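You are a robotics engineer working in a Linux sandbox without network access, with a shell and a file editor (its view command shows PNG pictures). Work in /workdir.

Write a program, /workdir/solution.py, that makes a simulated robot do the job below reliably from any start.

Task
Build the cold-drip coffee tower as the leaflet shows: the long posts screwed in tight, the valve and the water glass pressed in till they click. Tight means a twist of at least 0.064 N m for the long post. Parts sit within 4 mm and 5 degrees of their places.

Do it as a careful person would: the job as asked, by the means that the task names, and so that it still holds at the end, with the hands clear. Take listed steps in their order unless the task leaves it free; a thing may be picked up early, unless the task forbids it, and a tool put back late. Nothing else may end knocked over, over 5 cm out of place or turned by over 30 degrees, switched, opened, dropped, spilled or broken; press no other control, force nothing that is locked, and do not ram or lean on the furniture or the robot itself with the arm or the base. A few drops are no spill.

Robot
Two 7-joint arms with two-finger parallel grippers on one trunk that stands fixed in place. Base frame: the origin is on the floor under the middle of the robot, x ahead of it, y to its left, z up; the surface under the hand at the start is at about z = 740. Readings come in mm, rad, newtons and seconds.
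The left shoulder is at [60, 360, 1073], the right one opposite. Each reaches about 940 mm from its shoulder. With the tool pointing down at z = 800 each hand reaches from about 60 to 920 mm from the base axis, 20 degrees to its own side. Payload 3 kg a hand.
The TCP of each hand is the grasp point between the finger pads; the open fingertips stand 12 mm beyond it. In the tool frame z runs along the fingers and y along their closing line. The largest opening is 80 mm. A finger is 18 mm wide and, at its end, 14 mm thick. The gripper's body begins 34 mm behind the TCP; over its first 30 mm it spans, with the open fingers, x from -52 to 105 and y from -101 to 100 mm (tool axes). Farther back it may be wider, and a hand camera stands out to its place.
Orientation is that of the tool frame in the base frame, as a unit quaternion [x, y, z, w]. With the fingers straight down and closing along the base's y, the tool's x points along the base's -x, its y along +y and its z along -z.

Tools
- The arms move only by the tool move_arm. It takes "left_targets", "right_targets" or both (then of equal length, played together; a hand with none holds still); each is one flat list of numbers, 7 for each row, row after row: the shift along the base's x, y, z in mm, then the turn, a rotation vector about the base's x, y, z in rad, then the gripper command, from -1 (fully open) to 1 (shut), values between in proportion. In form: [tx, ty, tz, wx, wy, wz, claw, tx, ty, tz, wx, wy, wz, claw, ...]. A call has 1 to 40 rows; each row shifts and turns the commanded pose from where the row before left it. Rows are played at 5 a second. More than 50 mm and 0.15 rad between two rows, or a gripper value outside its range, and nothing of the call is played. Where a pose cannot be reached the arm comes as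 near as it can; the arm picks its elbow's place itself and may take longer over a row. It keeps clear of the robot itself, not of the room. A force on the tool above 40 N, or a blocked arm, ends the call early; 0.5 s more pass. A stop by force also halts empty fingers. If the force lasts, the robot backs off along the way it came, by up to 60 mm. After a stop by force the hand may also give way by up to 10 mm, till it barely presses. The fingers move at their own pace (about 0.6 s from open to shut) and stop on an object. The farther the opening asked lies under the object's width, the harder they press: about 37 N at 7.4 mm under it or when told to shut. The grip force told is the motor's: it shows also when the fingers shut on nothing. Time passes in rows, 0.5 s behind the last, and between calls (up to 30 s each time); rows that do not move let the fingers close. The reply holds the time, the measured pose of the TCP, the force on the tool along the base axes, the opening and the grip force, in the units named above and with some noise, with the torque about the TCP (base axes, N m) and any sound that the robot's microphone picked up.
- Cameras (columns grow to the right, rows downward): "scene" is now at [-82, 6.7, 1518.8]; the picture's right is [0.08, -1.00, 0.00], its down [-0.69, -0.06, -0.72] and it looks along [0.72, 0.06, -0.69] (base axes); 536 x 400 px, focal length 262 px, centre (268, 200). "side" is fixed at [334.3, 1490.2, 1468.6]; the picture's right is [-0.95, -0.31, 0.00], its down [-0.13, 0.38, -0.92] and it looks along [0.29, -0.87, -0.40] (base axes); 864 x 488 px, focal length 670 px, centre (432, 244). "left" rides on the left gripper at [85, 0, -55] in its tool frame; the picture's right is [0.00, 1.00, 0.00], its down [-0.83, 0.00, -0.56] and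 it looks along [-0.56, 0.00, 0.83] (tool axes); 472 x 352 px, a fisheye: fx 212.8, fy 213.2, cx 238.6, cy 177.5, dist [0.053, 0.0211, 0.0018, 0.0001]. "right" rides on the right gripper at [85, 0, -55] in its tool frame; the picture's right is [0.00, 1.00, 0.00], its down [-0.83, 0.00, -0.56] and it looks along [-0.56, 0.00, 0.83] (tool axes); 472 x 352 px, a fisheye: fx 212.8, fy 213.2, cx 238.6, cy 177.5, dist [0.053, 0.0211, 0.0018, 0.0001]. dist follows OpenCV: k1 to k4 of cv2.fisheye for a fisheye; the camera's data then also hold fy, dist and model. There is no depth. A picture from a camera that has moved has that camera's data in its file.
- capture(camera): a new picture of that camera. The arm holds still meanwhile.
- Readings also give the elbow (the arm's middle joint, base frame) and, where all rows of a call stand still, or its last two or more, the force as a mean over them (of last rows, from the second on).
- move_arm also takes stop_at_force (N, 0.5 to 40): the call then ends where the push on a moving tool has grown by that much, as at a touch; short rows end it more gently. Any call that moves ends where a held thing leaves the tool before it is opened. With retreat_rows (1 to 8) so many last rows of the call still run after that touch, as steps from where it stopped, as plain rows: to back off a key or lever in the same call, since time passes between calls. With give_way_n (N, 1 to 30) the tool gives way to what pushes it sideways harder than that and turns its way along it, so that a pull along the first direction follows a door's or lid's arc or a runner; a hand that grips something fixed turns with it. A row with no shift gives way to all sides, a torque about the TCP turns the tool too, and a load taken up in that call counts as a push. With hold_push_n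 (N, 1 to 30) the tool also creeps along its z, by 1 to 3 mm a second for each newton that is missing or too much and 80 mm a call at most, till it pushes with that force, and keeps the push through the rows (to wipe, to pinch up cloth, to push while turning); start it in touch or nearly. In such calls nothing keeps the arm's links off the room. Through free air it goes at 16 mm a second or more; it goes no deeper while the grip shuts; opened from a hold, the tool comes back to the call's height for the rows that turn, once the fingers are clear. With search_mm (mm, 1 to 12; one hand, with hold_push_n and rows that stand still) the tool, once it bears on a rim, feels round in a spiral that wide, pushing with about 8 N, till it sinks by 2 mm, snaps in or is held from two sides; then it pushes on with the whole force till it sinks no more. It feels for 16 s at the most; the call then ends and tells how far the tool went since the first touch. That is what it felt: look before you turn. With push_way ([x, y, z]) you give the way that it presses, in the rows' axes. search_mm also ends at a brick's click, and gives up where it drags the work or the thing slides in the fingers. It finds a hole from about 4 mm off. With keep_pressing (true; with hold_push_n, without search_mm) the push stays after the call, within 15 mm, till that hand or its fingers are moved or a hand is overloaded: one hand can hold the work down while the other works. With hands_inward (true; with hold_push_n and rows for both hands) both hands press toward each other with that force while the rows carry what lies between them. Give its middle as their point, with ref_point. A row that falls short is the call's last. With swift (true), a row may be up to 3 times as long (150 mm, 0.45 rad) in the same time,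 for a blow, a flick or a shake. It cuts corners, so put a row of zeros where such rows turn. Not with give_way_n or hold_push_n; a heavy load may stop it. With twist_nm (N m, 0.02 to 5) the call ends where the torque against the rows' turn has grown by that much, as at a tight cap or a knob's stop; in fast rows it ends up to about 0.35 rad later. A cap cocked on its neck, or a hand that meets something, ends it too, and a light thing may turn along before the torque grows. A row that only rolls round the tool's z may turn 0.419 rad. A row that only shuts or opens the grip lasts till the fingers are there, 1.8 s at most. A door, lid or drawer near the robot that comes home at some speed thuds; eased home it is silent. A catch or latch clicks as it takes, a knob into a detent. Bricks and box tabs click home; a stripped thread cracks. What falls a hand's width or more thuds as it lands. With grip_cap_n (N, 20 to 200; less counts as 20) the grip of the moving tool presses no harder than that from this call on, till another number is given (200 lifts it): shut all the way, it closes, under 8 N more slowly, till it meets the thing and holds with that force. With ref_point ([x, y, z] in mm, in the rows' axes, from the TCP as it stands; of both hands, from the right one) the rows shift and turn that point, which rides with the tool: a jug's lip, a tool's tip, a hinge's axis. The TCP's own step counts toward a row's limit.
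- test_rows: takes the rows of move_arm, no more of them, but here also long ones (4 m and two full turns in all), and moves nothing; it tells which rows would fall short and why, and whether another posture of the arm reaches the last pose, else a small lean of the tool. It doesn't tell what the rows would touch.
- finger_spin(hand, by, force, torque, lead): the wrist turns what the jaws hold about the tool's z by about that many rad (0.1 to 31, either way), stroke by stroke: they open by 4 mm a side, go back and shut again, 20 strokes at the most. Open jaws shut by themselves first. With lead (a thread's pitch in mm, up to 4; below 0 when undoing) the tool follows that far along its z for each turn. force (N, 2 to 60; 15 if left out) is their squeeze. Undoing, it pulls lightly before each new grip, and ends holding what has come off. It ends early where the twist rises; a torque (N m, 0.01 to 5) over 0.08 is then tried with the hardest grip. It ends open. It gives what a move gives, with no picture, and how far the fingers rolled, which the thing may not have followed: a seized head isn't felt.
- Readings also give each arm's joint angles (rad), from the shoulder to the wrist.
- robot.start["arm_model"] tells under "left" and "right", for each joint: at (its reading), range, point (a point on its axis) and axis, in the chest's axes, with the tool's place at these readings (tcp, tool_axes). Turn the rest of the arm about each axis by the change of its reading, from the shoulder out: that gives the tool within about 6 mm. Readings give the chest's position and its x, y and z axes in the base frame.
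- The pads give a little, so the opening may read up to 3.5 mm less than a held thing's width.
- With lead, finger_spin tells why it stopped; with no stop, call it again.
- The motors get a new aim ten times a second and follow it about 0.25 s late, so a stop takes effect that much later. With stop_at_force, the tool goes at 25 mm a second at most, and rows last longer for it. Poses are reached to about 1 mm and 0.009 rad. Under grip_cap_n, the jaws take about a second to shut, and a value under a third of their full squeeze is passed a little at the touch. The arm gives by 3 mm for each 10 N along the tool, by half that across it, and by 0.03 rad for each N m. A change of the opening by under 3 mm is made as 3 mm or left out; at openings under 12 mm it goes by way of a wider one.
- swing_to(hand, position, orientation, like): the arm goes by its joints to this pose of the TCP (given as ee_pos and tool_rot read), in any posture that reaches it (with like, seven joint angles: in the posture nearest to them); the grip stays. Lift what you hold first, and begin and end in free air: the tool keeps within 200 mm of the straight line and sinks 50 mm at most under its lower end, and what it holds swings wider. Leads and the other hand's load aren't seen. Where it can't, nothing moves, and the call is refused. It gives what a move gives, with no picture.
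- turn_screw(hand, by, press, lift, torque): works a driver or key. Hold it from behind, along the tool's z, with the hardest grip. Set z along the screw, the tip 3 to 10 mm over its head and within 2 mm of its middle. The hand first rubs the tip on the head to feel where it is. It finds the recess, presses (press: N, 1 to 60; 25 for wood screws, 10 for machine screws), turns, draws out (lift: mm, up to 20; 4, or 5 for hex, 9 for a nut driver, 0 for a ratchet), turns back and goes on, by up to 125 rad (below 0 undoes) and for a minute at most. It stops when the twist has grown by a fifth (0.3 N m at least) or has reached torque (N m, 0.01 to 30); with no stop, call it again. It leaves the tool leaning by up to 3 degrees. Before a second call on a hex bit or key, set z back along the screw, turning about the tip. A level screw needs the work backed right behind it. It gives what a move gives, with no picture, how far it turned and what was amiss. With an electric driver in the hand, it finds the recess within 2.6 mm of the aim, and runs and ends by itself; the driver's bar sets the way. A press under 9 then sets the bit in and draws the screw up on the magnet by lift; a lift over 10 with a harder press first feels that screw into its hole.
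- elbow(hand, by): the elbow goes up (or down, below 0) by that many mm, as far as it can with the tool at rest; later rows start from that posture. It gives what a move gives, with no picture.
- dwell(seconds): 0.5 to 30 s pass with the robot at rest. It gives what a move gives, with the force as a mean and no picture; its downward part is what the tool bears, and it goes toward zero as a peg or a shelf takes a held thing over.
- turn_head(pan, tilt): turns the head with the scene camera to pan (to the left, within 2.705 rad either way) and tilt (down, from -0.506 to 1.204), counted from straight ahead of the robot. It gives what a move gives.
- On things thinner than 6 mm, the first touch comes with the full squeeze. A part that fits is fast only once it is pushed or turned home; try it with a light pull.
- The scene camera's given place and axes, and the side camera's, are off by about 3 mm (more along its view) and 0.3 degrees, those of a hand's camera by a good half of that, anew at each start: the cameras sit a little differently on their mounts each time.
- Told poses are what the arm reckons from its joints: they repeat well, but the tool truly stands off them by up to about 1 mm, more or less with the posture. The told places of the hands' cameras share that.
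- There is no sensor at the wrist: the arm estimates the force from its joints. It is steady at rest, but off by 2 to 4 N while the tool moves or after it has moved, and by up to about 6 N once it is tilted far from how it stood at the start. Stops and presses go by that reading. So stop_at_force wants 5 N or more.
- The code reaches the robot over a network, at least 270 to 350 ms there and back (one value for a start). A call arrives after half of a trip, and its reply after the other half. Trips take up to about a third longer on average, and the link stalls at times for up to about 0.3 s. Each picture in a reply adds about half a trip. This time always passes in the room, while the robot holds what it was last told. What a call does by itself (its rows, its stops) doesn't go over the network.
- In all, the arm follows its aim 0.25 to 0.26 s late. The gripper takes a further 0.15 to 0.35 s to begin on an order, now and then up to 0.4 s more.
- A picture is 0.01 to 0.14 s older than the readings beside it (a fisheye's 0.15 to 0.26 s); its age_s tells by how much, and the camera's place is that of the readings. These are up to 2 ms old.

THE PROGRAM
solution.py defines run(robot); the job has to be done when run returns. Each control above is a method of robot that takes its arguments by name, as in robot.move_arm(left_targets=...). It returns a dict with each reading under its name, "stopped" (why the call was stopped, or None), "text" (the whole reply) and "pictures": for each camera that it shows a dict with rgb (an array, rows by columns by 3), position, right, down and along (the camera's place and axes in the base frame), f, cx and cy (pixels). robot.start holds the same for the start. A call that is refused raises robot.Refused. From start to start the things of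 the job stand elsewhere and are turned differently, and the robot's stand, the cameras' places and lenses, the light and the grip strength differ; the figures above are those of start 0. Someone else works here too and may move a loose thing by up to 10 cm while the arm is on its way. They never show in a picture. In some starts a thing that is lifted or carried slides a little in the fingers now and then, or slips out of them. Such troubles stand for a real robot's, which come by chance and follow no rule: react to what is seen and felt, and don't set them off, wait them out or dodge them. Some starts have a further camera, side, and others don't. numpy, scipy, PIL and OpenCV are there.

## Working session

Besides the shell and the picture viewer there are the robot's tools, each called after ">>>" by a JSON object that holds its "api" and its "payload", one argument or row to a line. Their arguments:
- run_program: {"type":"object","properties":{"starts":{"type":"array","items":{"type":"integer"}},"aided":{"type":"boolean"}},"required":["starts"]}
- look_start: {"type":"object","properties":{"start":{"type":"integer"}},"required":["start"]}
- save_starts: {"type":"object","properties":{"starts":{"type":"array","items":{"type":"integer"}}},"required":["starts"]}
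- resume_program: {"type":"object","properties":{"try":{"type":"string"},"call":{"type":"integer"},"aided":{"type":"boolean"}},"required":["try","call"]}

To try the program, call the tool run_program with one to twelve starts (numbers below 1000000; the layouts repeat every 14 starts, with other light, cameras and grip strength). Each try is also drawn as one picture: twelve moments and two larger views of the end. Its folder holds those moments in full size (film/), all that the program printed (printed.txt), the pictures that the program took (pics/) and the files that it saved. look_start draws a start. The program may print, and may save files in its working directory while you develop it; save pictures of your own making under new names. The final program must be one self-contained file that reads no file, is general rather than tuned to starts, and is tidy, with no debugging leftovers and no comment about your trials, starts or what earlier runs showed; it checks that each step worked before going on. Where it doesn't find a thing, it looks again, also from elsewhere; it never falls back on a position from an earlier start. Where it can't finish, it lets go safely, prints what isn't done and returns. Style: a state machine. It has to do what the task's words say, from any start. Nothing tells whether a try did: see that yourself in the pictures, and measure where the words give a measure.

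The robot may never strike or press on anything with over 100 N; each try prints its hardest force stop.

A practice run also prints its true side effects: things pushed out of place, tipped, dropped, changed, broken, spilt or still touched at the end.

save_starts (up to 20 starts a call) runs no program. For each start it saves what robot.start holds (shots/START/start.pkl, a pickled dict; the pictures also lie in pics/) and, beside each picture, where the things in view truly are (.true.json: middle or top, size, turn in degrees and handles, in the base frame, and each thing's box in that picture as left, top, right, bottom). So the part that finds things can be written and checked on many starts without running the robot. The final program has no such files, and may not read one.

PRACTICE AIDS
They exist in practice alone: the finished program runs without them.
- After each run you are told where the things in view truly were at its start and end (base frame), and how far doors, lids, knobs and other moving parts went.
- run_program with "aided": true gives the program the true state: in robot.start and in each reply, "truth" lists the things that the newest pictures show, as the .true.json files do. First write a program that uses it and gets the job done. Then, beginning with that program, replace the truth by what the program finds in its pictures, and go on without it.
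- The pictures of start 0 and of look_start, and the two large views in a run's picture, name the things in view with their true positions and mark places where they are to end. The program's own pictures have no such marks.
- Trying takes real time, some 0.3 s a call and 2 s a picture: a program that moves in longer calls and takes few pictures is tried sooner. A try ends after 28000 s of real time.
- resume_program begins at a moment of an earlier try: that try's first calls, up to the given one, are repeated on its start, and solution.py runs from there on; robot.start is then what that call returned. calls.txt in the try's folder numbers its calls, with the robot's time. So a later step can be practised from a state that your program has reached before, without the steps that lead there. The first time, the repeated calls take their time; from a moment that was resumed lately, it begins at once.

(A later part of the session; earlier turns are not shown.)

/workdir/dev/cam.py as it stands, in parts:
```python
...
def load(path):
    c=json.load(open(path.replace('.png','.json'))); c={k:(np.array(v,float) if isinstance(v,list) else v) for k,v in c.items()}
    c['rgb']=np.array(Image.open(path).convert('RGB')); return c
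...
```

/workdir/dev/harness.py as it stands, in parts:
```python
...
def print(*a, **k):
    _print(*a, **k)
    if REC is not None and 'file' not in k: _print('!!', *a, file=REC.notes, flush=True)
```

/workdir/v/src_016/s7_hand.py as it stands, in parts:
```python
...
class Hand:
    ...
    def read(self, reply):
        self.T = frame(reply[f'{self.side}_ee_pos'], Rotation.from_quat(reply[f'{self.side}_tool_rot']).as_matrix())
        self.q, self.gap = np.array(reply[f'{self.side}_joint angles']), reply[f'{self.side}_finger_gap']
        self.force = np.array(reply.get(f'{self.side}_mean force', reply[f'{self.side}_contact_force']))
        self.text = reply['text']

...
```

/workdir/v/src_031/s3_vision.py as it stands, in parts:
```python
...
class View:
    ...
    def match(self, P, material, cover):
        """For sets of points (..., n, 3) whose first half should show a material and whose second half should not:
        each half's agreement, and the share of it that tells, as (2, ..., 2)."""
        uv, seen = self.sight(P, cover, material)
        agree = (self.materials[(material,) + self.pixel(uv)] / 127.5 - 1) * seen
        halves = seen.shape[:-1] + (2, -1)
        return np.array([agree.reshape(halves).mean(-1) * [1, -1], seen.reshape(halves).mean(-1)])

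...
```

>>> {"api": "run_program", "payload": {
  "starts": [79,80,81,82,91,84,89,105,83,85],
  "aided": true
}}

```text
start 79: the program ran to its end; ended at 1047 s after 470 calls; force stops 0; side effects: none; picture: runs/033_start79/film.png
truly, at the start (base frame, mm): tower base middle [746.0, 101.0, 749.0], turned -72.0 degrees; cup shelf middle [797.0, 415.0, 773.0], turned -92.0 degrees; top shelf middle [832.0, -278.0, 774.0], turned -82.0 degrees; short post middle [741.0, 278.0, 795.0], turned -92.0 degrees; short post middle [796.0, 277.0, 795.0], turned -92.0 degrees; short post middle [851.0, 275.0, 795.0], turned -92.0 degrees; coffee flask middle [660.0, -149.0, 786.0], turned -91.0 degrees; grounds cup middle [577.0, -289.0, 766.0], turned 82.0 degrees; drip screen middle [637.0, -376.0, 763.0], turned -22.0 degrees; walnut lid middle [591.0, 211.0, 754.0], turned 118.0 degrees; long post middle [679.0, 476.0, 819.0], turned -92.0 degrees; long post middle [677.0, 416.0, 819.0], turned -92.0 degrees; long post middle [675.0, 356.0, 819.0], turned -92.0 degrees; drip valve middle [561.0, -35.0, 752.0], turned -166.0 degrees; water glass middle [873.0, -113.0, 779.0], turned 11.0 degrees; post board middle [756.0, 368.0, 754.0], turned -92.0 degrees
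truly, at the end (base frame, mm): tower base middle [741.0, 104.0, 749.0], turned -73.0 degrees; cup shelf middle [741.0, 105.0, 881.0], turned -74.0 degrees; top shelf middle [742.0, 105.0, 962.0], turned -74.0 degrees; short post middle [756.0, 165.0, 919.0], turned -105.0 degrees; short post middle [682.0, 87.0, 919.0], turned -123.0 degrees; short post middle [786.0, 61.0, 919.0], turned -84.0 degrees; coffee flask middle [742.0, 104.0, 787.0], turned -60.0 degrees; grounds cup middle [740.0, 103.0, 867.0], turned 94.0 degrees; drip screen middle [740.0, 103.0, 901.0], turned 148.0 degrees; walnut lid middle [741.0, 105.0, 1066.0], turned 174.0 degrees; long post middle [727.0, 43.0, 815.0], turned -89.0 degrees; long post middle [696.0, 146.0, 815.0], turned -125.0 degrees; long post middle [801.0, 122.0, 815.0], turned -127.0 degrees; drip valve middle [742.0, 104.0, 962.0], turned 63.0 degrees; water glass middle [742.0, 104.0, 1019.0], turned -45.0 degrees
water glass: it lies otherwise than it did
The tower is built.

start 80: the program ran to its end; ended at 1148 s after 501 calls; force stops 0; side effects: none; picture: runs/033_start80/film.png
truly, at the start (base frame, mm): tower base middle [690.0, 67.0, 749.0], turned -97.0 degrees; cup shelf middle [759.0, 438.0, 773.0], turned -88.0 degrees; top shelf middle [822.0, -308.0, 774.0], turned -93.0 degrees; short post middle [712.0, 298.0, 795.0], turned -88.0 degrees; short post middle [767.0, 300.0, 795.0], turned -88.0 degrees; short post middle [822.0, 302.0, 795.0], turned -88.0 degrees; coffee flask middle [903.0, -154.0, 786.0], turned -131.0 degrees; grounds cup middle [571.0, -225.0, 766.0], turned 92.0 degrees; drip screen middle [603.0, -379.0, 762.0], turned -140.0 degrees; walnut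 lid middle [592.0, 202.0, 754.0], turned -92.0 degrees; long post middle [637.0, 491.0, 819.0], turned -88.0 degrees; long post middle [639.0, 431.0, 819.0], turned -88.0 degrees; long post middle [641.0, 371.0, 819.0], turned -88.0 degrees; drip valve middle [812.0, -174.0, 762.0], turned 30.0 degrees; water glass middle [639.0, -84.0, 769.0], turned 170.0 degrees; glassware board middle [769.0, -258.0, 769.0], turned -93.0 degrees
truly, at the end (base frame, mm): tower base middle [690.0, 69.0, 749.0], turned -97.0 degrees; cup shelf middle [690.0, 69.0, 881.0], turned -97.0 degrees; top shelf middle [690.0, 69.0, 962.0], turned -97.0 degrees; short post middle [628.0, 76.0, 919.0], turned -123.0 degrees; short post middle [714.0, 12.0, 919.0], turned -123.0 degrees; short post middle [727.0, 119.0, 919.0], turned -93.0 degrees; coffee flask middle [690.0, 69.0, 787.0], turned -93.0 degrees; grounds cup middle [690.0, 68.0, 867.0], turned 130.0 degrees; drip screen middle [689.0, 69.0, 901.0], turned -121.0 degrees; walnut lid middle [690.0, 68.0, 1066.0], turned -108.0 degrees; long post middle [752.0, 61.0, 815.0], turned -151.0 degrees; long post middle [652.0, 20.0, 815.0], turned -121.0 degrees; long post middle [666.0, 126.0, 815.0], turned -118.0 degrees; drip valve middle [690.0, 69.0, 962.0], turned -44.0 degrees; water glass middle [690.0, 69.0, 1019.0], turned -163.0 degrees; post board middle [721.0, 388.0, 754.0], turned -88.0 degrees
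lid: it is no longer there
The tower is built.

start 81: the program ran to its end; ended at 1239 s after 545 calls; force stops 0; side effects: none; picture: runs/033_start81/film.png
truly, at the start (base frame, mm): tower base middle [734.0, -13.0, 749.0], turned -74.0 degrees; cup shelf middle [805.0, 375.0, 773.0], turned -88.0 degrees; top shelf middle [820.0, -343.0, 774.0], turned -76.0 degrees; short post middle [757.0, 235.0, 795.0], turned -88.0 degrees; short post middle [812.0, 237.0, 795.0], turned -88.0 degrees; short post middle [867.0, 238.0, 795.0], turned -88.0 degrees; coffee flask middle [591.0, -180.0, 779.0], turned -112.0 degrees; grounds cup middle [676.0, -410.0, 783.0], turned -87.0 degrees; drip screen middle [680.0, -492.0, 757.0], turned 166.0 degrees; walnut lid middle [720.0, 166.0, 759.0], turned 101.0 degrees; long post middle [683.0, 428.0, 819.0], turned -88.0 degrees; long post middle [685.0, 368.0, 819.0], turned -88.0 degrees; long post middle [687.0, 308.0, 819.0], turned -88.0 degrees; drip valve middle [707.0, -120.0, 751.0], turned -57.0 degrees; water glass middle [862.0, -202.0, 778.0], turned -36.0 degrees; glassware board middle [755.0, -311.0, 769.0], turned -76.0 degrees
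truly, at the end (base frame, mm): tower base middle [704.0, -1.0, 749.0], turned -76.0 degrees; cup shelf middle [705.0, -1.0, 881.0], turned -76.0 degrees; top shelf middle [706.0, -2.0, 962.0], turned 44.0 degrees; short post middle [722.0, 58.0, 919.0], turned -106.0 degrees; short post middle [645.0, -16.0, 919.0], turned -94.0 degrees; short post middle [748.0, -46.0, 919.0], turned -122.0 degrees; coffee flask middle [702.0, -1.0, 787.0], turned -77.0 degrees; grounds cup middle [704.0, -1.0, 867.0], turned -80.0 degrees; drip screen middle [705.0, -2.0, 901.0], turned -138.0 degrees; walnut lid middle [705.0, 0.0, 1069.0], turned 117.0 degrees; long post middle [687.0, -61.0, 815.0], turned -118.0 degrees; long post middle [661.0, 43.0, 815.0], turned -121.0 degrees; long post middle [764.0, 14.0, 815.0], turned -2.0 degrees; drip valve middle [706.0, -1.0, 962.0], turned -180.0 degrees; water glass middle [706.0, -2.0, 1019.0], turned 178.0 degrees
cup shelf: it has slipped out
short post 3: it has slipped out
The tower is built.

start 82: the program ran to its end; ended at 1302 s after 579 calls; force stops 0; side effects: none; picture: runs/033_start82/film.png
truly, at the start (base frame, mm): tower base middle [746.0, 50.0, 749.0], turned -109.0 degrees; cup shelf middle [799.0, 421.0, 773.0], turned -91.0 degrees; top shelf middle [792.0, -297.0, 774.0], turned -94.0 degrees; short post middle [744.0, 284.0, 795.0], turned -91.0 degrees; short post middle [799.0, 283.0, 795.0], turned -91.0 degrees; short post middle [854.0, 282.0, 795.0], turned -91.0 degrees; coffee flask middle [646.0, -131.0, 786.0], turned 31.0 degrees; grounds cup middle [650.0, -235.0, 785.0], turned -94.0 degrees; drip screen middle [635.0, -389.0, 762.0], turned 85.0 degrees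; walnut lid middle [620.0, 264.0, 764.0], turned -3.0 degrees; long post middle [680.0, 480.0, 819.0], turned -91.0 degrees; long post middle [679.0, 420.0, 819.0], turned -91.0 degrees; long post middle [678.0, 360.0, 819.0], turned -91.0 degrees; drip valve middle [776.0, -80.0, 752.0], turned -68.0 degrees; water glass middle [886.0, -136.0, 778.0], turned -112.0 degrees; glassware board middle [740.0, -245.0, 769.0], turned -94.0 degrees
truly, at the end (base frame, mm): tower base middle [724.0, 68.0, 749.0], turned -105.0 degrees; cup shelf middle [724.0, 68.0, 881.0], turned -105.0 degrees; top shelf middle [724.0, 68.0, 962.0], turned -105.0 degrees; short post middle [664.0, 84.0, 919.0], turned -106.0 degrees; short post middle [740.0, 8.0, 919.0], turned -65.0 degrees; short post middle [767.0, 112.0, 919.0], turned -109.0 degrees; coffee flask middle [723.0, 67.0, 787.0], turned 54.0 degrees; grounds cup middle [724.0, 68.0, 867.0], turned -132.0 degrees; drip screen middle [725.0, 68.0, 901.0], turned 91.0 degrees; walnut lid middle [724.0, 67.0, 1066.0], turned -59.0 degrees; long post middle [783.0, 51.0, 815.0], turned 174.0 degrees; long post middle [679.0, 24.0, 815.0], turned -113.0 degrees; long post middle [708.0, 128.0, 815.0], turned -125.0 degrees; drip valve middle [724.0, 68.0, 962.0], turned 173.0 degrees; water glass middle [724.0, 68.0, 1019.0], turned -144.0 degrees
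cup shelf: stopped in row 4 (left hand): the held thing left the tool; the commanded pose is now the measured one
cup shelf: it has slipped out
drip screen: it has slipped out
short post 2: it has slipped out
The tower is built.

start 91: the program ran to its end; ended at 1067 s after 424 calls; force stops 0; side effects: wj cup on the floor; picture: runs/033_start91/film.png
truly, at the start (base frame, mm): tower base middle [728.0, 77.0, 749.0], turned -80.0 degrees; cup shelf middle [802.0, 433.0, 773.0], turned -86.0 degrees; top shelf middle [821.0, -306.0, 774.0], turned -97.0 degrees; short post middle [761.0, 291.0, 795.0], turned -86.0 degrees; short post middle [816.0, 295.0, 795.0], turned -86.0 degrees; short post middle [870.0, 299.0, 795.0], turned -86.0 degrees; coffee flask middle [627.0, -137.0, 782.0], turned -22.0 degrees; grounds cup middle [661.0, -403.0, 773.0], turned 23.0 degrees; drip screen middle [612.0, -209.0, 757.0], turned 160.0 degrees; walnut lid middle [887.0, 237.0, 760.0], turned -164.0 degrees; long post middle [679.0, 480.0, 819.0], turned -86.0 degrees; long post middle [683.0, 420.0, 819.0], turned -86.0 degrees; long post middle [687.0, 361.0, 819.0], turned -86.0 degrees; drip valve middle [594.0, 56.0, 752.0], turned 136.0 degrees; water glass middle [911.0, 77.0, 769.0], turned -116.0 degrees
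truly, at the end (base frame, mm): tower base middle [728.0, 77.0, 749.0], turned -81.0 degrees; cup shelf middle [728.0, 77.0, 881.0], turned 159.0 degrees; top shelf middle [821.0, -306.0, 774.0], turned -97.0 degrees; short post middle [761.0, 291.0, 795.0], turned -86.0 degrees; short post middle [816.0, 295.0, 795.0], turned -86.0 degrees; short post middle [870.0, 299.0, 795.0], turned -86.0 degrees; coffee flask middle [727.0, 77.0, 787.0], turned -88.0 degrees; grounds cup middle [309.0, -776.0, 33.0], turned -177.0 degrees; drip screen middle [612.0, -209.0, 757.0], turned 160.0 degrees; walnut lid middle [887.0, 237.0, 760.0], turned -164.0 degrees; long post middle [705.0, 19.0, 815.0], turned -137.0 degrees; long post middle [689.0, 125.0, 815.0], turned -121.0 degrees; long post middle [789.0, 87.0, 815.0], turned -57.0 degrees; drip valve middle [594.0, 56.0, 752.0], turned 136.0 degrees; water glass middle [688.0, -162.0, 779.0], turned -135.0 degrees
grounds cup: it is no longer there
grounds cup: it is nowhere to be seen
grounds cup: it is nowhere to be seen
grounds cup: it is nowhere to be seen
Not done: grounds cup, drip screen, short post 1, short post 2, short post 3, top shelf, valve, water glass, lid

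start 84: the program ran to its end; ended at 1098 s after 477 calls; force stops 0; side effects: none; picture: runs/033_start84/film.png
truly, at the start (base frame, mm): tower base middle [706.0, 111.0, 749.0], turned -90.0 degrees; cup shelf middle [816.0, 497.0, 773.0], turned -85.0 degrees; top shelf middle [785.0, -235.0, 774.0], turned -90.0 degrees; short post middle [776.0, 354.0, 795.0], turned -85.0 degrees; short post middle [831.0, 359.0, 795.0], turned -85.0 degrees; short post middle [886.0, 364.0, 795.0], turned -85.0 degrees; coffee flask middle [640.0, -36.0, 782.0], turned 27.0 degrees; grounds cup middle [640.0, -183.0, 785.0], turned -90.0 degrees; drip screen middle [609.0, -334.0, 764.0], turned 106.0 degrees; walnut lid middle [652.0, 259.0, 754.0], turned 118.0 degrees; long post middle [692.0, 542.0, 819.0], turned -85.0 degrees; long post middle [697.0, 483.0, 819.0], turned -85.0 degrees; long post middle [702.0, 423.0, 819.0], turned -85.0 degrees; drip valve middle [710.0, -11.0, 752.0], turned 164.0 degrees; water glass middle [783.0, -8.0, 771.0], turned 104.0 degrees
truly, at the end (base frame, mm): tower base middle [706.0, 111.0, 749.0], turned -91.0 degrees; cup shelf middle [706.0, 111.0, 881.0], turned -91.0 degrees; top shelf middle [707.0, 110.0, 962.0], turned -91.0 degrees; short post middle [738.0, 164.0, 919.0], turned -111.0 degrees; short post middle [644.0, 112.0, 919.0], turned -95.0 degrees; short post middle [736.0, 56.0, 919.0], turned -135.0 degrees; coffee flask middle [705.0, 110.0, 787.0], turned 35.0 degrees; grounds cup middle [707.0, 111.0, 867.0], turned -35.0 degrees; drip screen middle [708.0, 111.0, 901.0], turned -147.0 degrees; walnut lid middle [707.0, 110.0, 1066.0], turned 105.0 degrees; long post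 middle [674.0, 57.0, 815.0], turned -125.0 degrees; long post middle [675.0, 165.0, 815.0], turned -137.0 degrees; long post middle [768.0, 110.0, 815.0], turned -123.0 degrees; drip valve middle [707.0, 110.0, 962.0], turned 93.0 degrees; water glass middle [707.0, 110.0, 1019.0], turned 49.0 degrees
The tower is built.

start 89: the program ran to its end; ended at 1016 s after 459 calls; force stops 0; side effects: none; picture: runs/033_start89/film.png
truly, at the start (base frame, mm): tower base middle [706.0, 3.0, 749.0], turned -67.0 degrees; cup shelf middle [800.0, 376.0, 773.0], turned -89.0 degrees; top shelf middle [805.0, -372.0, 774.0], turned -110.0 degrees; short post middle [750.0, 237.0, 795.0], turned -89.0 degrees; short post middle [805.0, 238.0, 795.0], turned -89.0 degrees; short post middle [860.0, 239.0, 795.0], turned -89.0 degrees; coffee flask middle [697.0, -160.0, 786.0], turned -97.0 degrees; grounds cup middle [687.0, -273.0, 785.0], turned -110.0 degrees; drip screen middle [643.0, -333.0, 767.0], turned -74.0 degrees; walnut lid middle [602.0, 164.0, 754.0], turned -115.0 degrees; long post middle [679.0, 431.0, 819.0], turned -89.0 degrees; long post middle [680.0, 371.0, 819.0], turned -89.0 degrees; long post middle [681.0, 311.0, 819.0], turned -89.0 degrees; drip valve middle [828.0, -235.0, 762.0], turned 56.0 degrees; water glass middle [897.0, -151.0, 771.0], turned -32.0 degrees; glassware board middle [770.0, -308.0, 769.0], turned -110.0 degrees
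truly, at the end (base frame, mm): tower base middle [704.0, 3.0, 749.0], turned -68.0 degrees; cup shelf middle [704.0, 4.0, 881.0], turned -69.0 degrees; top shelf middle [704.0, 4.0, 962.0], turned -69.0 degrees; short post middle [714.0, 65.0, 919.0], turned -117.0 degrees; short post middle [646.0, -19.0, 919.0], turned -127.0 degrees; short post middle [752.0, -36.0, 919.0], turned -117.0 degrees; coffee flask middle [704.0, 3.0, 787.0], turned -112.0 degrees; grounds cup middle [704.0, 4.0, 867.0], turned -86.0 degrees; drip screen middle [704.0, 3.0, 901.0], turned -72.0 degrees; walnut lid middle [704.0, 4.0, 1066.0], turned -71.0 degrees; long post middle [695.0, -58.0, 815.0], turned -148.0 degrees; long post middle [656.0, 42.0, 815.0], turned -135.0 degrees; long post middle [762.0, 26.0, 815.0], turned -73.0 degrees; drip valve middle [704.0, 4.0, 962.0], turned -149.0 degrees; water glass middle [704.0, 4.0, 1019.0], turned -6.0 degrees
The tower is built.

start 105: the program ran to its end; ended at 1250 s after 574 calls; force stops 0; side effects: none; picture: runs/033_start105/film.png
truly, at the start (base frame, mm): tower base middle [728.0, 77.0, 749.0], turned -80.0 degrees; cup shelf middle [802.0, 433.0, 773.0], turned -86.0 degrees; top shelf middle [821.0, -306.0, 774.0], turned -97.0 degrees; short post middle [761.0, 291.0, 795.0], turned -86.0 degrees; short post middle [816.0, 295.0, 795.0], turned -86.0 degrees; short post middle [870.0, 299.0, 795.0], turned -86.0 degrees; coffee flask middle [627.0, -137.0, 782.0], turned -22.0 degrees; grounds cup middle [661.0, -403.0, 773.0], turned 23.0 degrees; drip screen middle [612.0, -209.0, 757.0], turned 160.0 degrees; walnut lid middle [887.0, 237.0, 760.0], turned -164.0 degrees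; long post middle [679.0, 480.0, 819.0], turned -86.0 degrees; long post middle [683.0, 420.0, 819.0], turned -86.0 degrees; long post middle [687.0, 361.0, 819.0], turned -86.0 degrees; drip valve middle [594.0, 56.0, 752.0], turned 136.0 degrees; water glass middle [911.0, 77.0, 769.0], turned -116.0 degrees; post board middle [766.0, 381.0, 754.0], turned -86.0 degrees
truly, at the end (base frame, mm): tower base middle [727.0, 74.0, 749.0], turned -83.0 degrees; cup shelf middle [727.0, 75.0, 881.0], turned -83.0 degrees; top shelf middle [728.0, 75.0, 962.0], turned -83.0 degrees; short post middle [751.0, 132.0, 919.0], turned -101.0 degrees; short post middle [666.0, 67.0, 919.0], turned -105.0 degrees; short post middle [765.0, 25.0, 919.0], turned -127.0 degrees; coffee flask middle [728.0, 74.0, 787.0], turned 21.0 degrees; grounds cup middle [727.0, 73.0, 867.0], turned 66.0 degrees; drip screen middle [727.0, 74.0, 901.0], turned 178.0 degrees; walnut lid middle [728.0, 76.0, 1066.0], turned 158.0 degrees; long post middle [703.0, 16.0, 815.0], turned -148.0 degrees; long post middle [690.0, 123.0, 815.0], turned -86.0 degrees; long post middle [789.0, 81.0, 815.0], turned -160.0 degrees; drip valve middle [728.0, 75.0, 962.0], turned 166.0 degrees; water glass middle [728.0, 75.0, 1019.0], turned 64.0 degrees
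long post 2: it does not go in
The tower is built.

start 83: the program ran to its end; ended at 1021 s after 460 calls; force stops 0; side effects: none; picture: runs/033_start83/film.png
truly, at the start (base frame, mm): tower base middle [778.0, 92.0, 749.0], turned -110.0 degrees; cup shelf middle [810.0, 426.0, 773.0], turned -92.0 degrees; top shelf middle [815.0, -276.0, 774.0], turned -92.0 degrees; short post middle [752.0, 290.0, 795.0], turned -92.0 degrees; short post middle [807.0, 288.0, 795.0], turned -92.0 degrees; short post middle [862.0, 286.0, 795.0], turned -92.0 degrees; coffee flask middle [632.0, -131.0, 786.0], turned -68.0 degrees; grounds cup middle [676.0, -314.0, 783.0], turned -100.0 degrees; drip screen middle [720.0, -401.0, 757.0], turned 74.0 degrees; walnut lid middle [635.0, 297.0, 764.0], turned -180.0 degrees; long post middle [692.0, 488.0, 819.0], turned -92.0 degrees; long post middle [690.0, 428.0, 819.0], turned -92.0 degrees; long post middle [687.0, 368.0, 819.0], turned -92.0 degrees; drip valve middle [698.0, -71.0, 751.0], turned -78.0 degrees; water glass middle [852.0, -9.0, 769.0], turned -87.0 degrees; glassware board middle [762.0, -226.0, 769.0], turned -92.0 degrees
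truly, at the end (base frame, mm): tower base middle [736.0, 103.0, 749.0], turned -114.0 degrees; cup shelf middle [737.0, 104.0, 881.0], turned -114.0 degrees; top shelf middle [737.0, 105.0, 962.0], turned -113.0 degrees; short post middle [680.0, 129.0, 919.0], turned -102.0 degrees; short post middle [744.0, 42.0, 919.0], turned -117.0 degrees; short post middle [787.0, 141.0, 919.0], turned -120.0 degrees; coffee flask middle [736.0, 103.0, 787.0], turned -36.0 degrees; grounds cup middle [737.0, 105.0, 867.0], turned 158.0 degrees; drip screen middle [738.0, 105.0, 901.0], turned -22.0 degrees; walnut lid middle [737.0, 104.0, 1066.0], turned -134.0 degrees; long post middle [793.0, 79.0, 815.0], turned -159.0 degrees; long post middle [686.0, 67.0, 815.0], turned -127.0 degrees; long post middle [729.0, 165.0, 815.0], turned -112.0 degrees; drip valve middle [737.0, 104.0, 962.0], turned 73.0 degrees; water glass middle [737.0, 105.0, 1019.0], turned 145.0 degrees
The tower is built.

start 85: the program ran to its end; ended at 1012 s after 460 calls; force stops 0; side effects: none; picture: runs/033_start85/film.png
truly, at the start (base frame, mm): tower base middle [734.0, 75.0, 749.0], turned -100.0 degrees; cup shelf middle [768.0, 442.0, 773.0], turned -85.0 degrees; top shelf middle [766.0, -318.0, 774.0], turned -90.0 degrees; short post middle [729.0, 299.0, 795.0], turned -85.0 degrees; short post middle [784.0, 304.0, 795.0], turned -85.0 degrees; short post middle [838.0, 309.0, 795.0], turned -85.0 degrees; coffee flask middle [654.0, -169.0, 786.0], turned 83.0 degrees; grounds cup middle [618.0, -439.0, 773.0], turned 69.0 degrees; drip screen middle [592.0, -339.0, 767.0], turned 87.0 degrees; walnut lid middle [648.0, 226.0, 760.0], turned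 112.0 degrees; long post middle [643.0, 487.0, 819.0], turned -85.0 degrees; long post middle [649.0, 428.0, 819.0], turned -85.0 degrees; long post middle [654.0, 368.0, 819.0], turned -85.0 degrees; drip valve middle [774.0, -62.0, 752.0], turned -172.0 degrees; water glass middle [923.0, -144.0, 769.0], turned -33.0 degrees; glassware board middle [711.0, -271.0, 769.0], turned -90.0 degrees
truly, at the end (base frame, mm): tower base middle [725.0, 81.0, 749.0], turned -102.0 degrees; cup shelf middle [725.0, 81.0, 881.0], turned -102.0 degrees; top shelf middle [725.0, 79.0, 962.0], turned 138.0 degrees; short post middle [664.0, 93.0, 919.0], turned -100.0 degrees; short post middle [744.0, 21.0, 919.0], turned -93.0 degrees; short post middle [767.0, 126.0, 919.0], turned -95.0 degrees; coffee flask middle [725.0, 81.0, 787.0], turned 13.0 degrees; grounds cup middle [725.0, 80.0, 867.0], turned 132.0 degrees; drip screen middle [726.0, 81.0, 901.0], turned 120.0 degrees; walnut lid middle [725.0, 79.0, 1066.0], turned 137.0 degrees; long post middle [785.0, 68.0, 815.0], turned -59.0 degrees; long post middle [683.0, 35.0, 815.0], turned -148.0 degrees; long post middle [705.0, 140.0, 815.0], turned -103.0 degrees; drip valve middle [724.0, 80.0, 962.0], turned -114.0 degrees; water glass middle [724.0, 80.0, 1019.0], turned -53.0 degrees; post board middle [733.0, 390.0, 754.0], turned -85.0 degrees
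The tower is built.
```

```bash
cd /workdir; cut -c1-190 runs/033_start91/notes.txt | sed -n 1,75p; echo ...; grep -n -A25 'grasp grounds cup' runs/033_start91/notes.txt | cut -c1-190 | tail -40
```

```text
4 3s == survey base
38 60s == draw_base base
     shift [0. 0. 0.] 0.05
38 60s == choose base
     plan flask r c0.6 tilt2 phi-15 h67 seat
38 60s == grasp flask
     follow 0.56 [0.09 0.12 -0.53] 0.36
     follow 0.59 [-0.09 -0.04 -0.18] 0.06
     gap -0.50 [0.49 -0.51 -0.25]
47 108s == lift flask
     load [0.07 0.64 1.48] 0.59 gap 39.10 
49 110s == carry flask
     setting r c0.5 tilt16 phi-16 h68
50 114s == insert flask
     tower 0.64 0 [0.21 -0.28 0.58] [0.01 -0.06 -0.56] 
     tower 0.69 0 [0.12 -0.12 0.81] [-0.04 -0.07 0.4 ] 
     [56] move_arm: stopped in row 11 (right hand): the force on the tool changed by as much as was asked; the commanded pose now 
     peck [0. 0.] 0.00 -> [-0.29 0.1  0.4 ] True
56 124s == press flask
58 127s == check flask
     tower 0.76 0 [-0.04 0.28 0.37] [0.05 -0.04 -0.26] 
     sits [0.64 0.51 0.25] [0.04 -0.1  0.47] 0.22
59 127s == accept flask
     TRUTH flask [0.2 0.1 -0.2] 0 base [0.2 0.1 -0. ] 0
59 127s == choose flask
     foresee water glass inf
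59 127s == nudge water glass
     follow 0.65 [-0.34 0.43 0.58] 0.45
     nudged [0.14 0.52 -0.72] [-17.53  8.38 -0. ] [1.7, -0.8, -1.6]
67 170s == search water glass
     found [[(0.74, 'water glass', [844, 110, 769])]]
     TRUTH water glass [0.9 -0. -0.5] 90 base [0.2 0.1 -0. ] 0
75 180s == found water glass
75 180s == choose water glass
     foresee water glass inf
     aside water glass l c6.3 tilt18 phi90 h72 [693.7 -156.25 779. ]
75 180s == grasp water glass
     follow 0.60 [0.23 0.48 1.05] 0.33
     follow 0.62 [0.06 -0.07 -0.17] 0.07
     gap -1.40 [0.02 0.61 0.04]
84 213s == lift water glass
86 215s == carry water glass
     setting l c0.6 tilt0 phi90 h72
87 220s == lay water glass
     [90] move_arm: stopped in row 6 (left hand): the force on the tool changed by as much as was asked; the commanded pose now li
92 229s == search water glass
     found [[(0.72, 'water glass', [688, -162, 779])]]
     TRUTH water glass [0.2 0.5 -0.3] 90 base [0.2 0.1 -0. ] 0
100 240s == found water glass
100 240s == choose water glass
     plan long post 1 l c0.0 tilt0 phi0 h107 seat
100 240s == grasp long post 1
     follow 0.77 [0.08 0.05 0.21] 0.23
     follow 0.79 [-0.22 0.28 0.18] 0.35
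     gap 0.30 [-0.37 0.32 -0.67]
109 263s == lift long post 1
111 264s == carry long post 1
     setting l c0.3 tilt0 phi-0 h107
112 268s == insert long post 1
     tower 0.79 0 [-0.57 0.21 0.81] [0.04 -0.01 0.23] 
     tower 0.81 0 [0.1 0.1 0.94] [0.06 -0.02 0.11] 
     [118] move_arm: stopped in row 11 (left hand): the force on the tool changed by as much as was asked; the commanded pose now l
     peck [0. 0.] 0.00 -> [0.35 0.65 5.64] True
118 278s == press long post 1
118 278s == reach_post long post 1
118 278s == screw long post 1
     stroke 3.96 [1.38  0.7 114.7 ]
     stroke 1.55 [0.28  1.  115.2 ]
148 344s == tighten long post 1
     [152] finger_spin: the twist at the wrist rose to the torque asked for
     spin 1.94 23.35 3 [1.08  1.5 115.7 ]
     [156] finger_spin: the twist at the wrist rose to the torque asked for
     spin 0.31 23.66 2 [0.4 -0.4 116.5]
157 384s == accept long post 1
     tower 0.80 0 [-0.74 0.45 0.39] [0.07 -0.04 -0.65] 
...
152:295 704s == grasp grounds cup
153-     follow -0.03 [-0.02 0.27 0.07] 0.19
154-      rival 0.16 [-51.64 -25.55 19.14] 8.05
155-      followed WRONG [-132.2 -44.6 -228.6] tilt 135 yaw 0.0
156-!! grounds cup: it is no longer there
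157-298 716s == recover grounds cup
158-298 716s == choose grounds cup
159-298 716s == search grounds cup
160-     [299] heard: thud
161-!! grounds cup: it is nowhere to be seen
162-339 797s == recover grounds cup
163-339 797s == choose grounds cup
164-339 797s == search grounds cup
165-!! grounds cup: it is nowhere to be seen
166-381 923s == recover grounds cup
167-381 923s == choose grounds cup
168-381 923s == search grounds cup
169-!! grounds cup: it is nowhere to be seen
170-423 1050s == recover grounds cup
171-423 1050s == choose grounds cup
172-423 1050s == finish grounds cup
173-424 1067s == report grounds cup
174-!! Not done: grounds cup, drip screen, short post 1, short post 2, short post 3, top shelf, valve, water glass, lid
```

View /workdir/runs/033_start91/film.png

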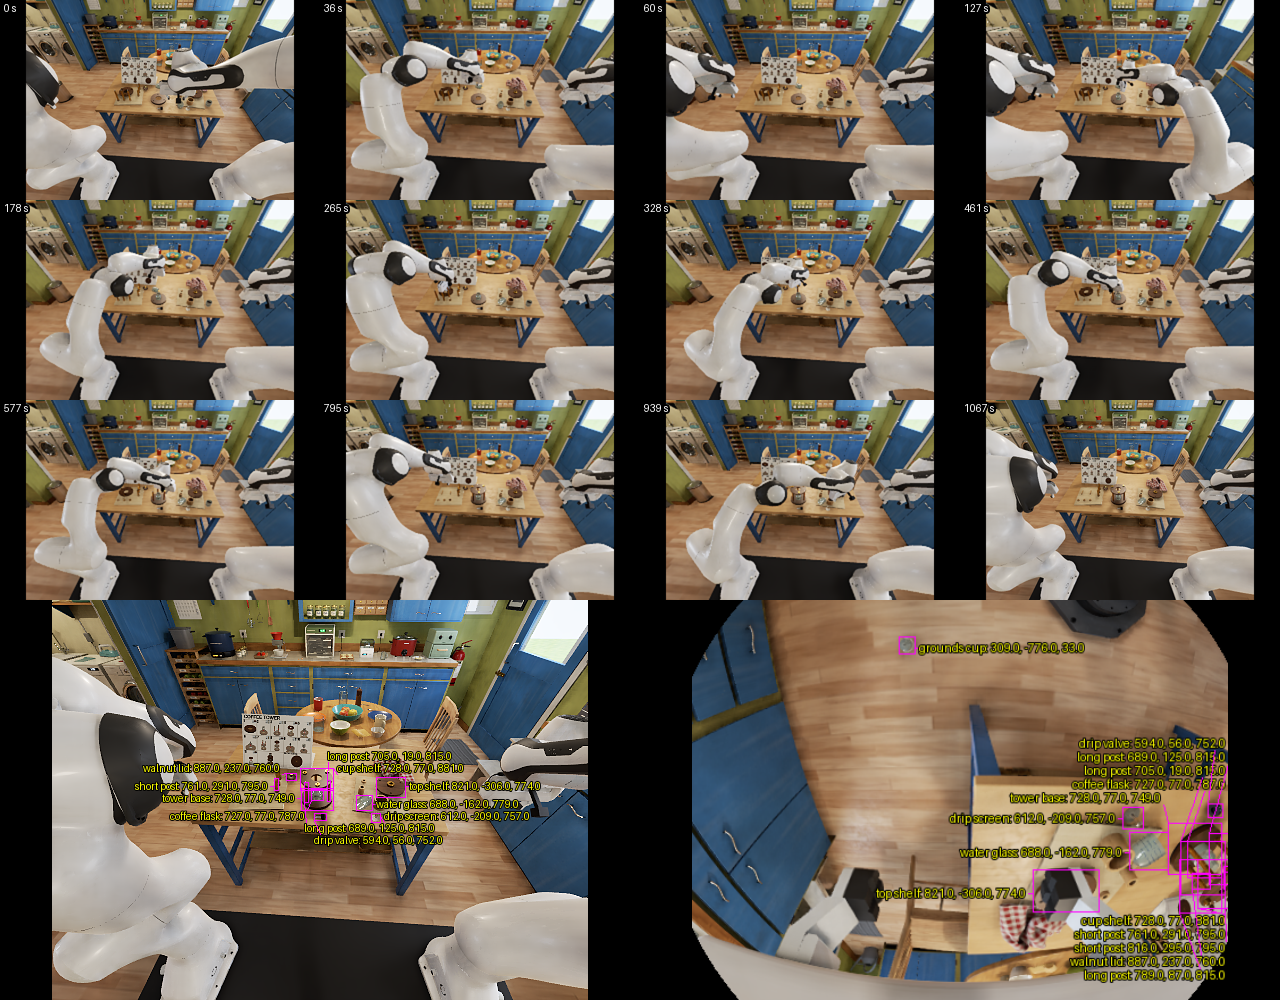

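```bash
cd /workdir && sed -n 140,153p runs/033_start91/notes.txt | cut -c1-190; ./py - <<'EOF'
import pickle, numpy as np
np.set_printoptions(suppress=True, precision=2, linewidth=200)
f=open('/workdir/runs/033_start91/log.pkl','rb'); i=0; last=None
while i<303:
    name,k,r=pickle.load(f)
    c=None
    if isinstance(r,dict) and r.get('truth'):
        tt=r['truth']['things'] if isinstance(r['truth'],dict) else r['truth']
        c=[(t['centre'],t['tilt'],t['yaw']) for t in tt if t['name']=='grounds cup']
    if i>=293 or (c and c!=last):
        print(i,name,list(k)[:1], r.get('time'), r.get('right_ee_pos'), r.get('right_contact_force'), r.get('stopped'), c)
    if c: last=c
    i+=1
EOF
```

```text
     tower 0.67 0 [0.1 0.13 0.28] [-0.03 -0.11 -0. ] 
     tower 0.71 0 [0.11 0.3 0.08] [0.02 -0.14 -0. ] 
     [292] move_arm: stopped in row 19 (left hand): the force on the tool changed by as much as was asked; the commanded pose now l
     peck [0. 0.] 0.00 -> [0.2 0.26 0.86] True
292 701s == press cup shelf
294 704s == check cup shelf
     tower 0.74 0 [-0.2  0.13 0.85] [0.05 0.07 -0.05] 
     sits [0.74 0.53 0.3 0.26 0.23] [0.27 1.14 -0.16] 0.36
295 704s == accept cup shelf
     TRUTH cup shelf [1.2 -0.3 0.6] 0 base [1.2 -0.3 -0. ] 0
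295 704s == choose cup shelf
     plan grounds cup r c0.9 tilt15 phi-15 h63 seat
295 704s == grasp grounds cup
     follow -0.03 [-0.02 0.27 0.07] 0.19
0 start [] 0.0 [406.2, -59.3, 1067.5] [0.0, 0.0, 0.0] None [([661.0, -403.0, 773.0], 0, 23.0)]
293 move_arm ['left_targets'] 702.1 [440.4, -550.1, 1023.1] [1.4, 0.2, 1.2] None [([661.0, -403.0, 773.0], 0, 23.0)]
294 move_arm ['left_targets'] 704.0 [440.4, -550.1, 1023.1] [1.2, 0.1, 1.2] None [([661.0, -403.0, 773.0], 0, 23.0)]
295 capture ['camera'] None None None None [([661.0, -403.0, 773.0], 0, 23.0)]
296 move_arm ['left_targets'] 709.5 [440.6, -549.8, 1022.7] [1.8, 0.1, 1.0] None [([661.0, -403.0, 773.0], 0, 23.0)]
297 move_arm ['right_targets'] 715.6 [680.5, -405.8, 875.6] [0.3, -1.4, 1.4] None [([586.0, -432.0, 777.0], 116, -163.0)]
298 capture ['camera'] None None None None [([477.0, -473.0, 565.0], 143, 179.0)]
299 move_arm ['right_targets'] 718.4 [661.2, -403.6, 960.7] [-0.2, 0.2, -0.2] None [([309.0, -776.0, 33.0], 180, -177.0)]
300 capture ['camera'] None None None None [([309.0, -776.0, 33.0], 180, -177.0)]
301 move_arm ['right_targets'] 720.9 [661.5, -403.4, 959.8] [0.0, 0.7, 0.8] None [([309.0, -776.0, 33.0], 180, -177.0)]
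302 capture ['camera'] None None None None [([309.0, -776.0, 33.0], 180, -177.0)]
```

```bash
cd /workdir && cat > dev/moved.py <<'EOF'
import pickle, numpy as np, glob, re, sys
np.set_printoptions(suppress=True, precision=0, linewidth=200)
TN = {'flask': 'coffee flask', 'valve': 'drip valve', 'lid': 'walnut lid'}
for d in sorted(glob.glob('/workdir/runs/0[23]*')):
    try: lines=open(d+'/notes.txt').read().split('\n')
    except OSError: continue
    ev=[]; call=0
    for l in lines:
        m=re.match(r'(\d+) \d+s == (\w+) (.*)',l)
        if m: call=int(m[1]); st=m[2]
        m=re.match(r'!! (.*): it (is no longer there|lies otherwise)',l)
        if m: ev.append((call,m[1],st))
    if not ev: continue
    try: f=open(d+'/log.pkl','rb')
    except OSError: continue
    tr=[]
    first=int(lines[0].split()[0]) if lines[0][:1].isdigit() else 0
    if first>10: continue
    while True:
        try: name,k,r=pickle.load(f)
        except Exception: break
        tt=r.get('truth') if isinstance(r,dict) else None
        tr.append((tt['things'] if isinstance(tt,dict) else tt) or [])
    for call,n,st in ev:
        out=[]
        for i in range(call,min(call+8,len(tr))):
            c=[(tuple(int(x) for x in t['centre']),t['tilt']) for t in tr[i] if t['name']==TN.get(n,n.rstrip(' 123'))]
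            if c and (not out or out[-1]!=c): out.append(c)
        print(d[-12:],call,n,st,out if 'post' not in n else '')
EOF
./py moved.py
```

```text
s/021_start0 400 valve grasp [[((629, -112, 762), 75)]]
s/021_start0 450 lid grasp [[((652, 259, 754), 0)]]
s/021_start0 453 lid grasp [[((652, 259, 754), 0)]]
s/021_start0 455 lid grasp [[((652, 259, 754), 0)]]
s/021_start4 313 drip screen grasp [[((726, 62, 901), 0)]]
s/021_start4 325 drip screen grasp [[((726, 62, 901), 0)]]
s/021_start4 328 drip screen grasp [[((726, 62, 901), 0)]]
s/021_start4 331 drip screen grasp [[((726, 62, 901), 0)]]
s/021_start4 334 drip screen grasp [[((726, 62, 901), 0)]]
s/021_start4 362 drip screen grasp [[((726, 62, 901), 0)]]
s/021_start4 364 drip screen grasp [[((726, 62, 901), 0)]]
s/021_start4 375 drip screen grasp [[((726, 62, 901), 0)]]
s/021_start7 59 water glass roll_nearer [[((911, 77, 769), 90)]]
s/021_start7 70 water glass roll_nearer [[((911, 77, 769), 90)]]
s/021_start7 81 water glass roll_nearer [[((911, 77, 769), 90)]]
s/021_start7 441 water glass grasp [[((911, 77, 769), 90)]]
/022_start35 38 flask grasp [[((627, -137, 782), 17)], [((609, -62, 776), 0)]]
/023_start36 431 water glass grasp [[((908, -236, 778), 90)]]
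024_start103 38 flask grasp [[((697, -160, 786), 0)], [((747, -209, 786), 0)]]
/027_start62 46 flask grasp [[((582, 2, 776), 0)], [((609, 34, 776), 0)]]
/027_start63 38 flask grasp [[((627, -137, 782), 17)], [((607, -93, 776), 0)]]
/027_start64 423 water glass grasp [[((910, -236, 779), 92)]]
/027_start65 414 water glass grasp [[((880, -110, 779), 92)]]
/028_start70 435 water glass grasp [[((785, -12, 771), 43)]]
/028_start70 469 lid grasp [[((652, 259, 754), 0)]]
/028_start78 423 water glass grasp [[((909, -236, 779), 92)]]
/033_start79 414 water glass grasp [[((880, -110, 779), 92)]]
/033_start80 465 lid grasp [[((592, 202, 754), 0)], [((604, 174, 754), 0)]]
/033_start91 295 grounds cup grasp [[((661, -403, 773), 0)], [((586, -432, 777), 116)], [((477, -473, 565), 143)], [((309, -776, 33), 180)]]
```

```bash
cd /workdir && grep -A22 'plan lid' runs/033_start81/notes.txt | cut -c1-170; grep -B3 -A3 '!!' runs/033_start105/notes.txt | cut -c1-170; grep -c peck runs/033*/notes.txt
```

```text
     plan lid l c1.0 tilt6 phi-15 h27 seat
518 1179s == grasp lid
     follow 0.59 [0.07 0.05 0.55] 0.50
     follow 0.60 [-0.08 0.13 0.37] 0.46
     gap -1.20 [-0.  -0.56 -0.58]
528 1204s == lift lid
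530 1206s == carry lid
     setting l c0.2 tilt15 phi-15 h27
531 1211s == insert lid
      held 0.31 [(0.56, 8), (0.64, 7)]
     load [-2.44 0.47 6.67] 4.62 gap 14.50 WRONG [-2.5 2.6 -0.2] tilt -5 yaw 0.0
     tower 0.70 0 [-1.63 1.22 0.68] [0.57 0.62 1.07] 
     load [0.04 0.18 -0. ] 0.01 gap 14.50 WRONG [-2.5 2.  0.2] tilt 5 yaw 0.0
     tower 0.63 0 [0.31 -0.78 0.47] [0.31 0.45 -0.43] 
     supports [0.57 -0.67 -0.01] 0.00
     [537] move_arm: stopped in row 9 (left hand): the force on the tool changed by as much as was asked; the commanded pose now li
     peck [0. 0.] 0.00 -> [0.05 -0.59 2.84] True
537 1222s == press lid
     [538] move_arm: stopped in row 8 (left hand): the force on the tool changed by as much as was asked; the commanded pose now li
     press 2.66
     [540] move_arm: stopped in row 12 (left hand): the force on the tool changed by as much as was asked; the commanded pose now l
     press 1.55
543 1233s == check lid
     [236] move_arm: stopped in row 7 (left hand): the force on the tool changed by as much as was asked; the commanded pose now li
     peck [-0.26 -1.5 ] 0.00 -> [0.28 -2.39 9.78] True
     load [0.16 0.1 -0.07] 0.15 gap 14.90 WRONG [1.8 3.3 0.4] tilt 0 yaw 0.0
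!! long post 2: it does not go in
238 505s == recover long post 2
     load [0.07 0.13 0. ] 0.09 gap 14.90 WRONG [1.9 3.2 0.4] tilt 0 yaw 0.0
240 508s == carry long post 2
--
573 1244s == choose lid
573 1244s == finish lid
574 1250s == report lid
!! The tower is built.
runs/033_start105/notes.txt:33
runs/033_start79/notes.txt:14
runs/033_start80/notes.txt:15
runs/033_start81/notes.txt:15
runs/033_start82/notes.txt:14
runs/033_start83/notes.txt:14
runs/033_start84/notes.txt:14
runs/033_start85/notes.txt:14
runs/033_start89/notes.txt:14
runs/033_start91/notes.txt:5
```

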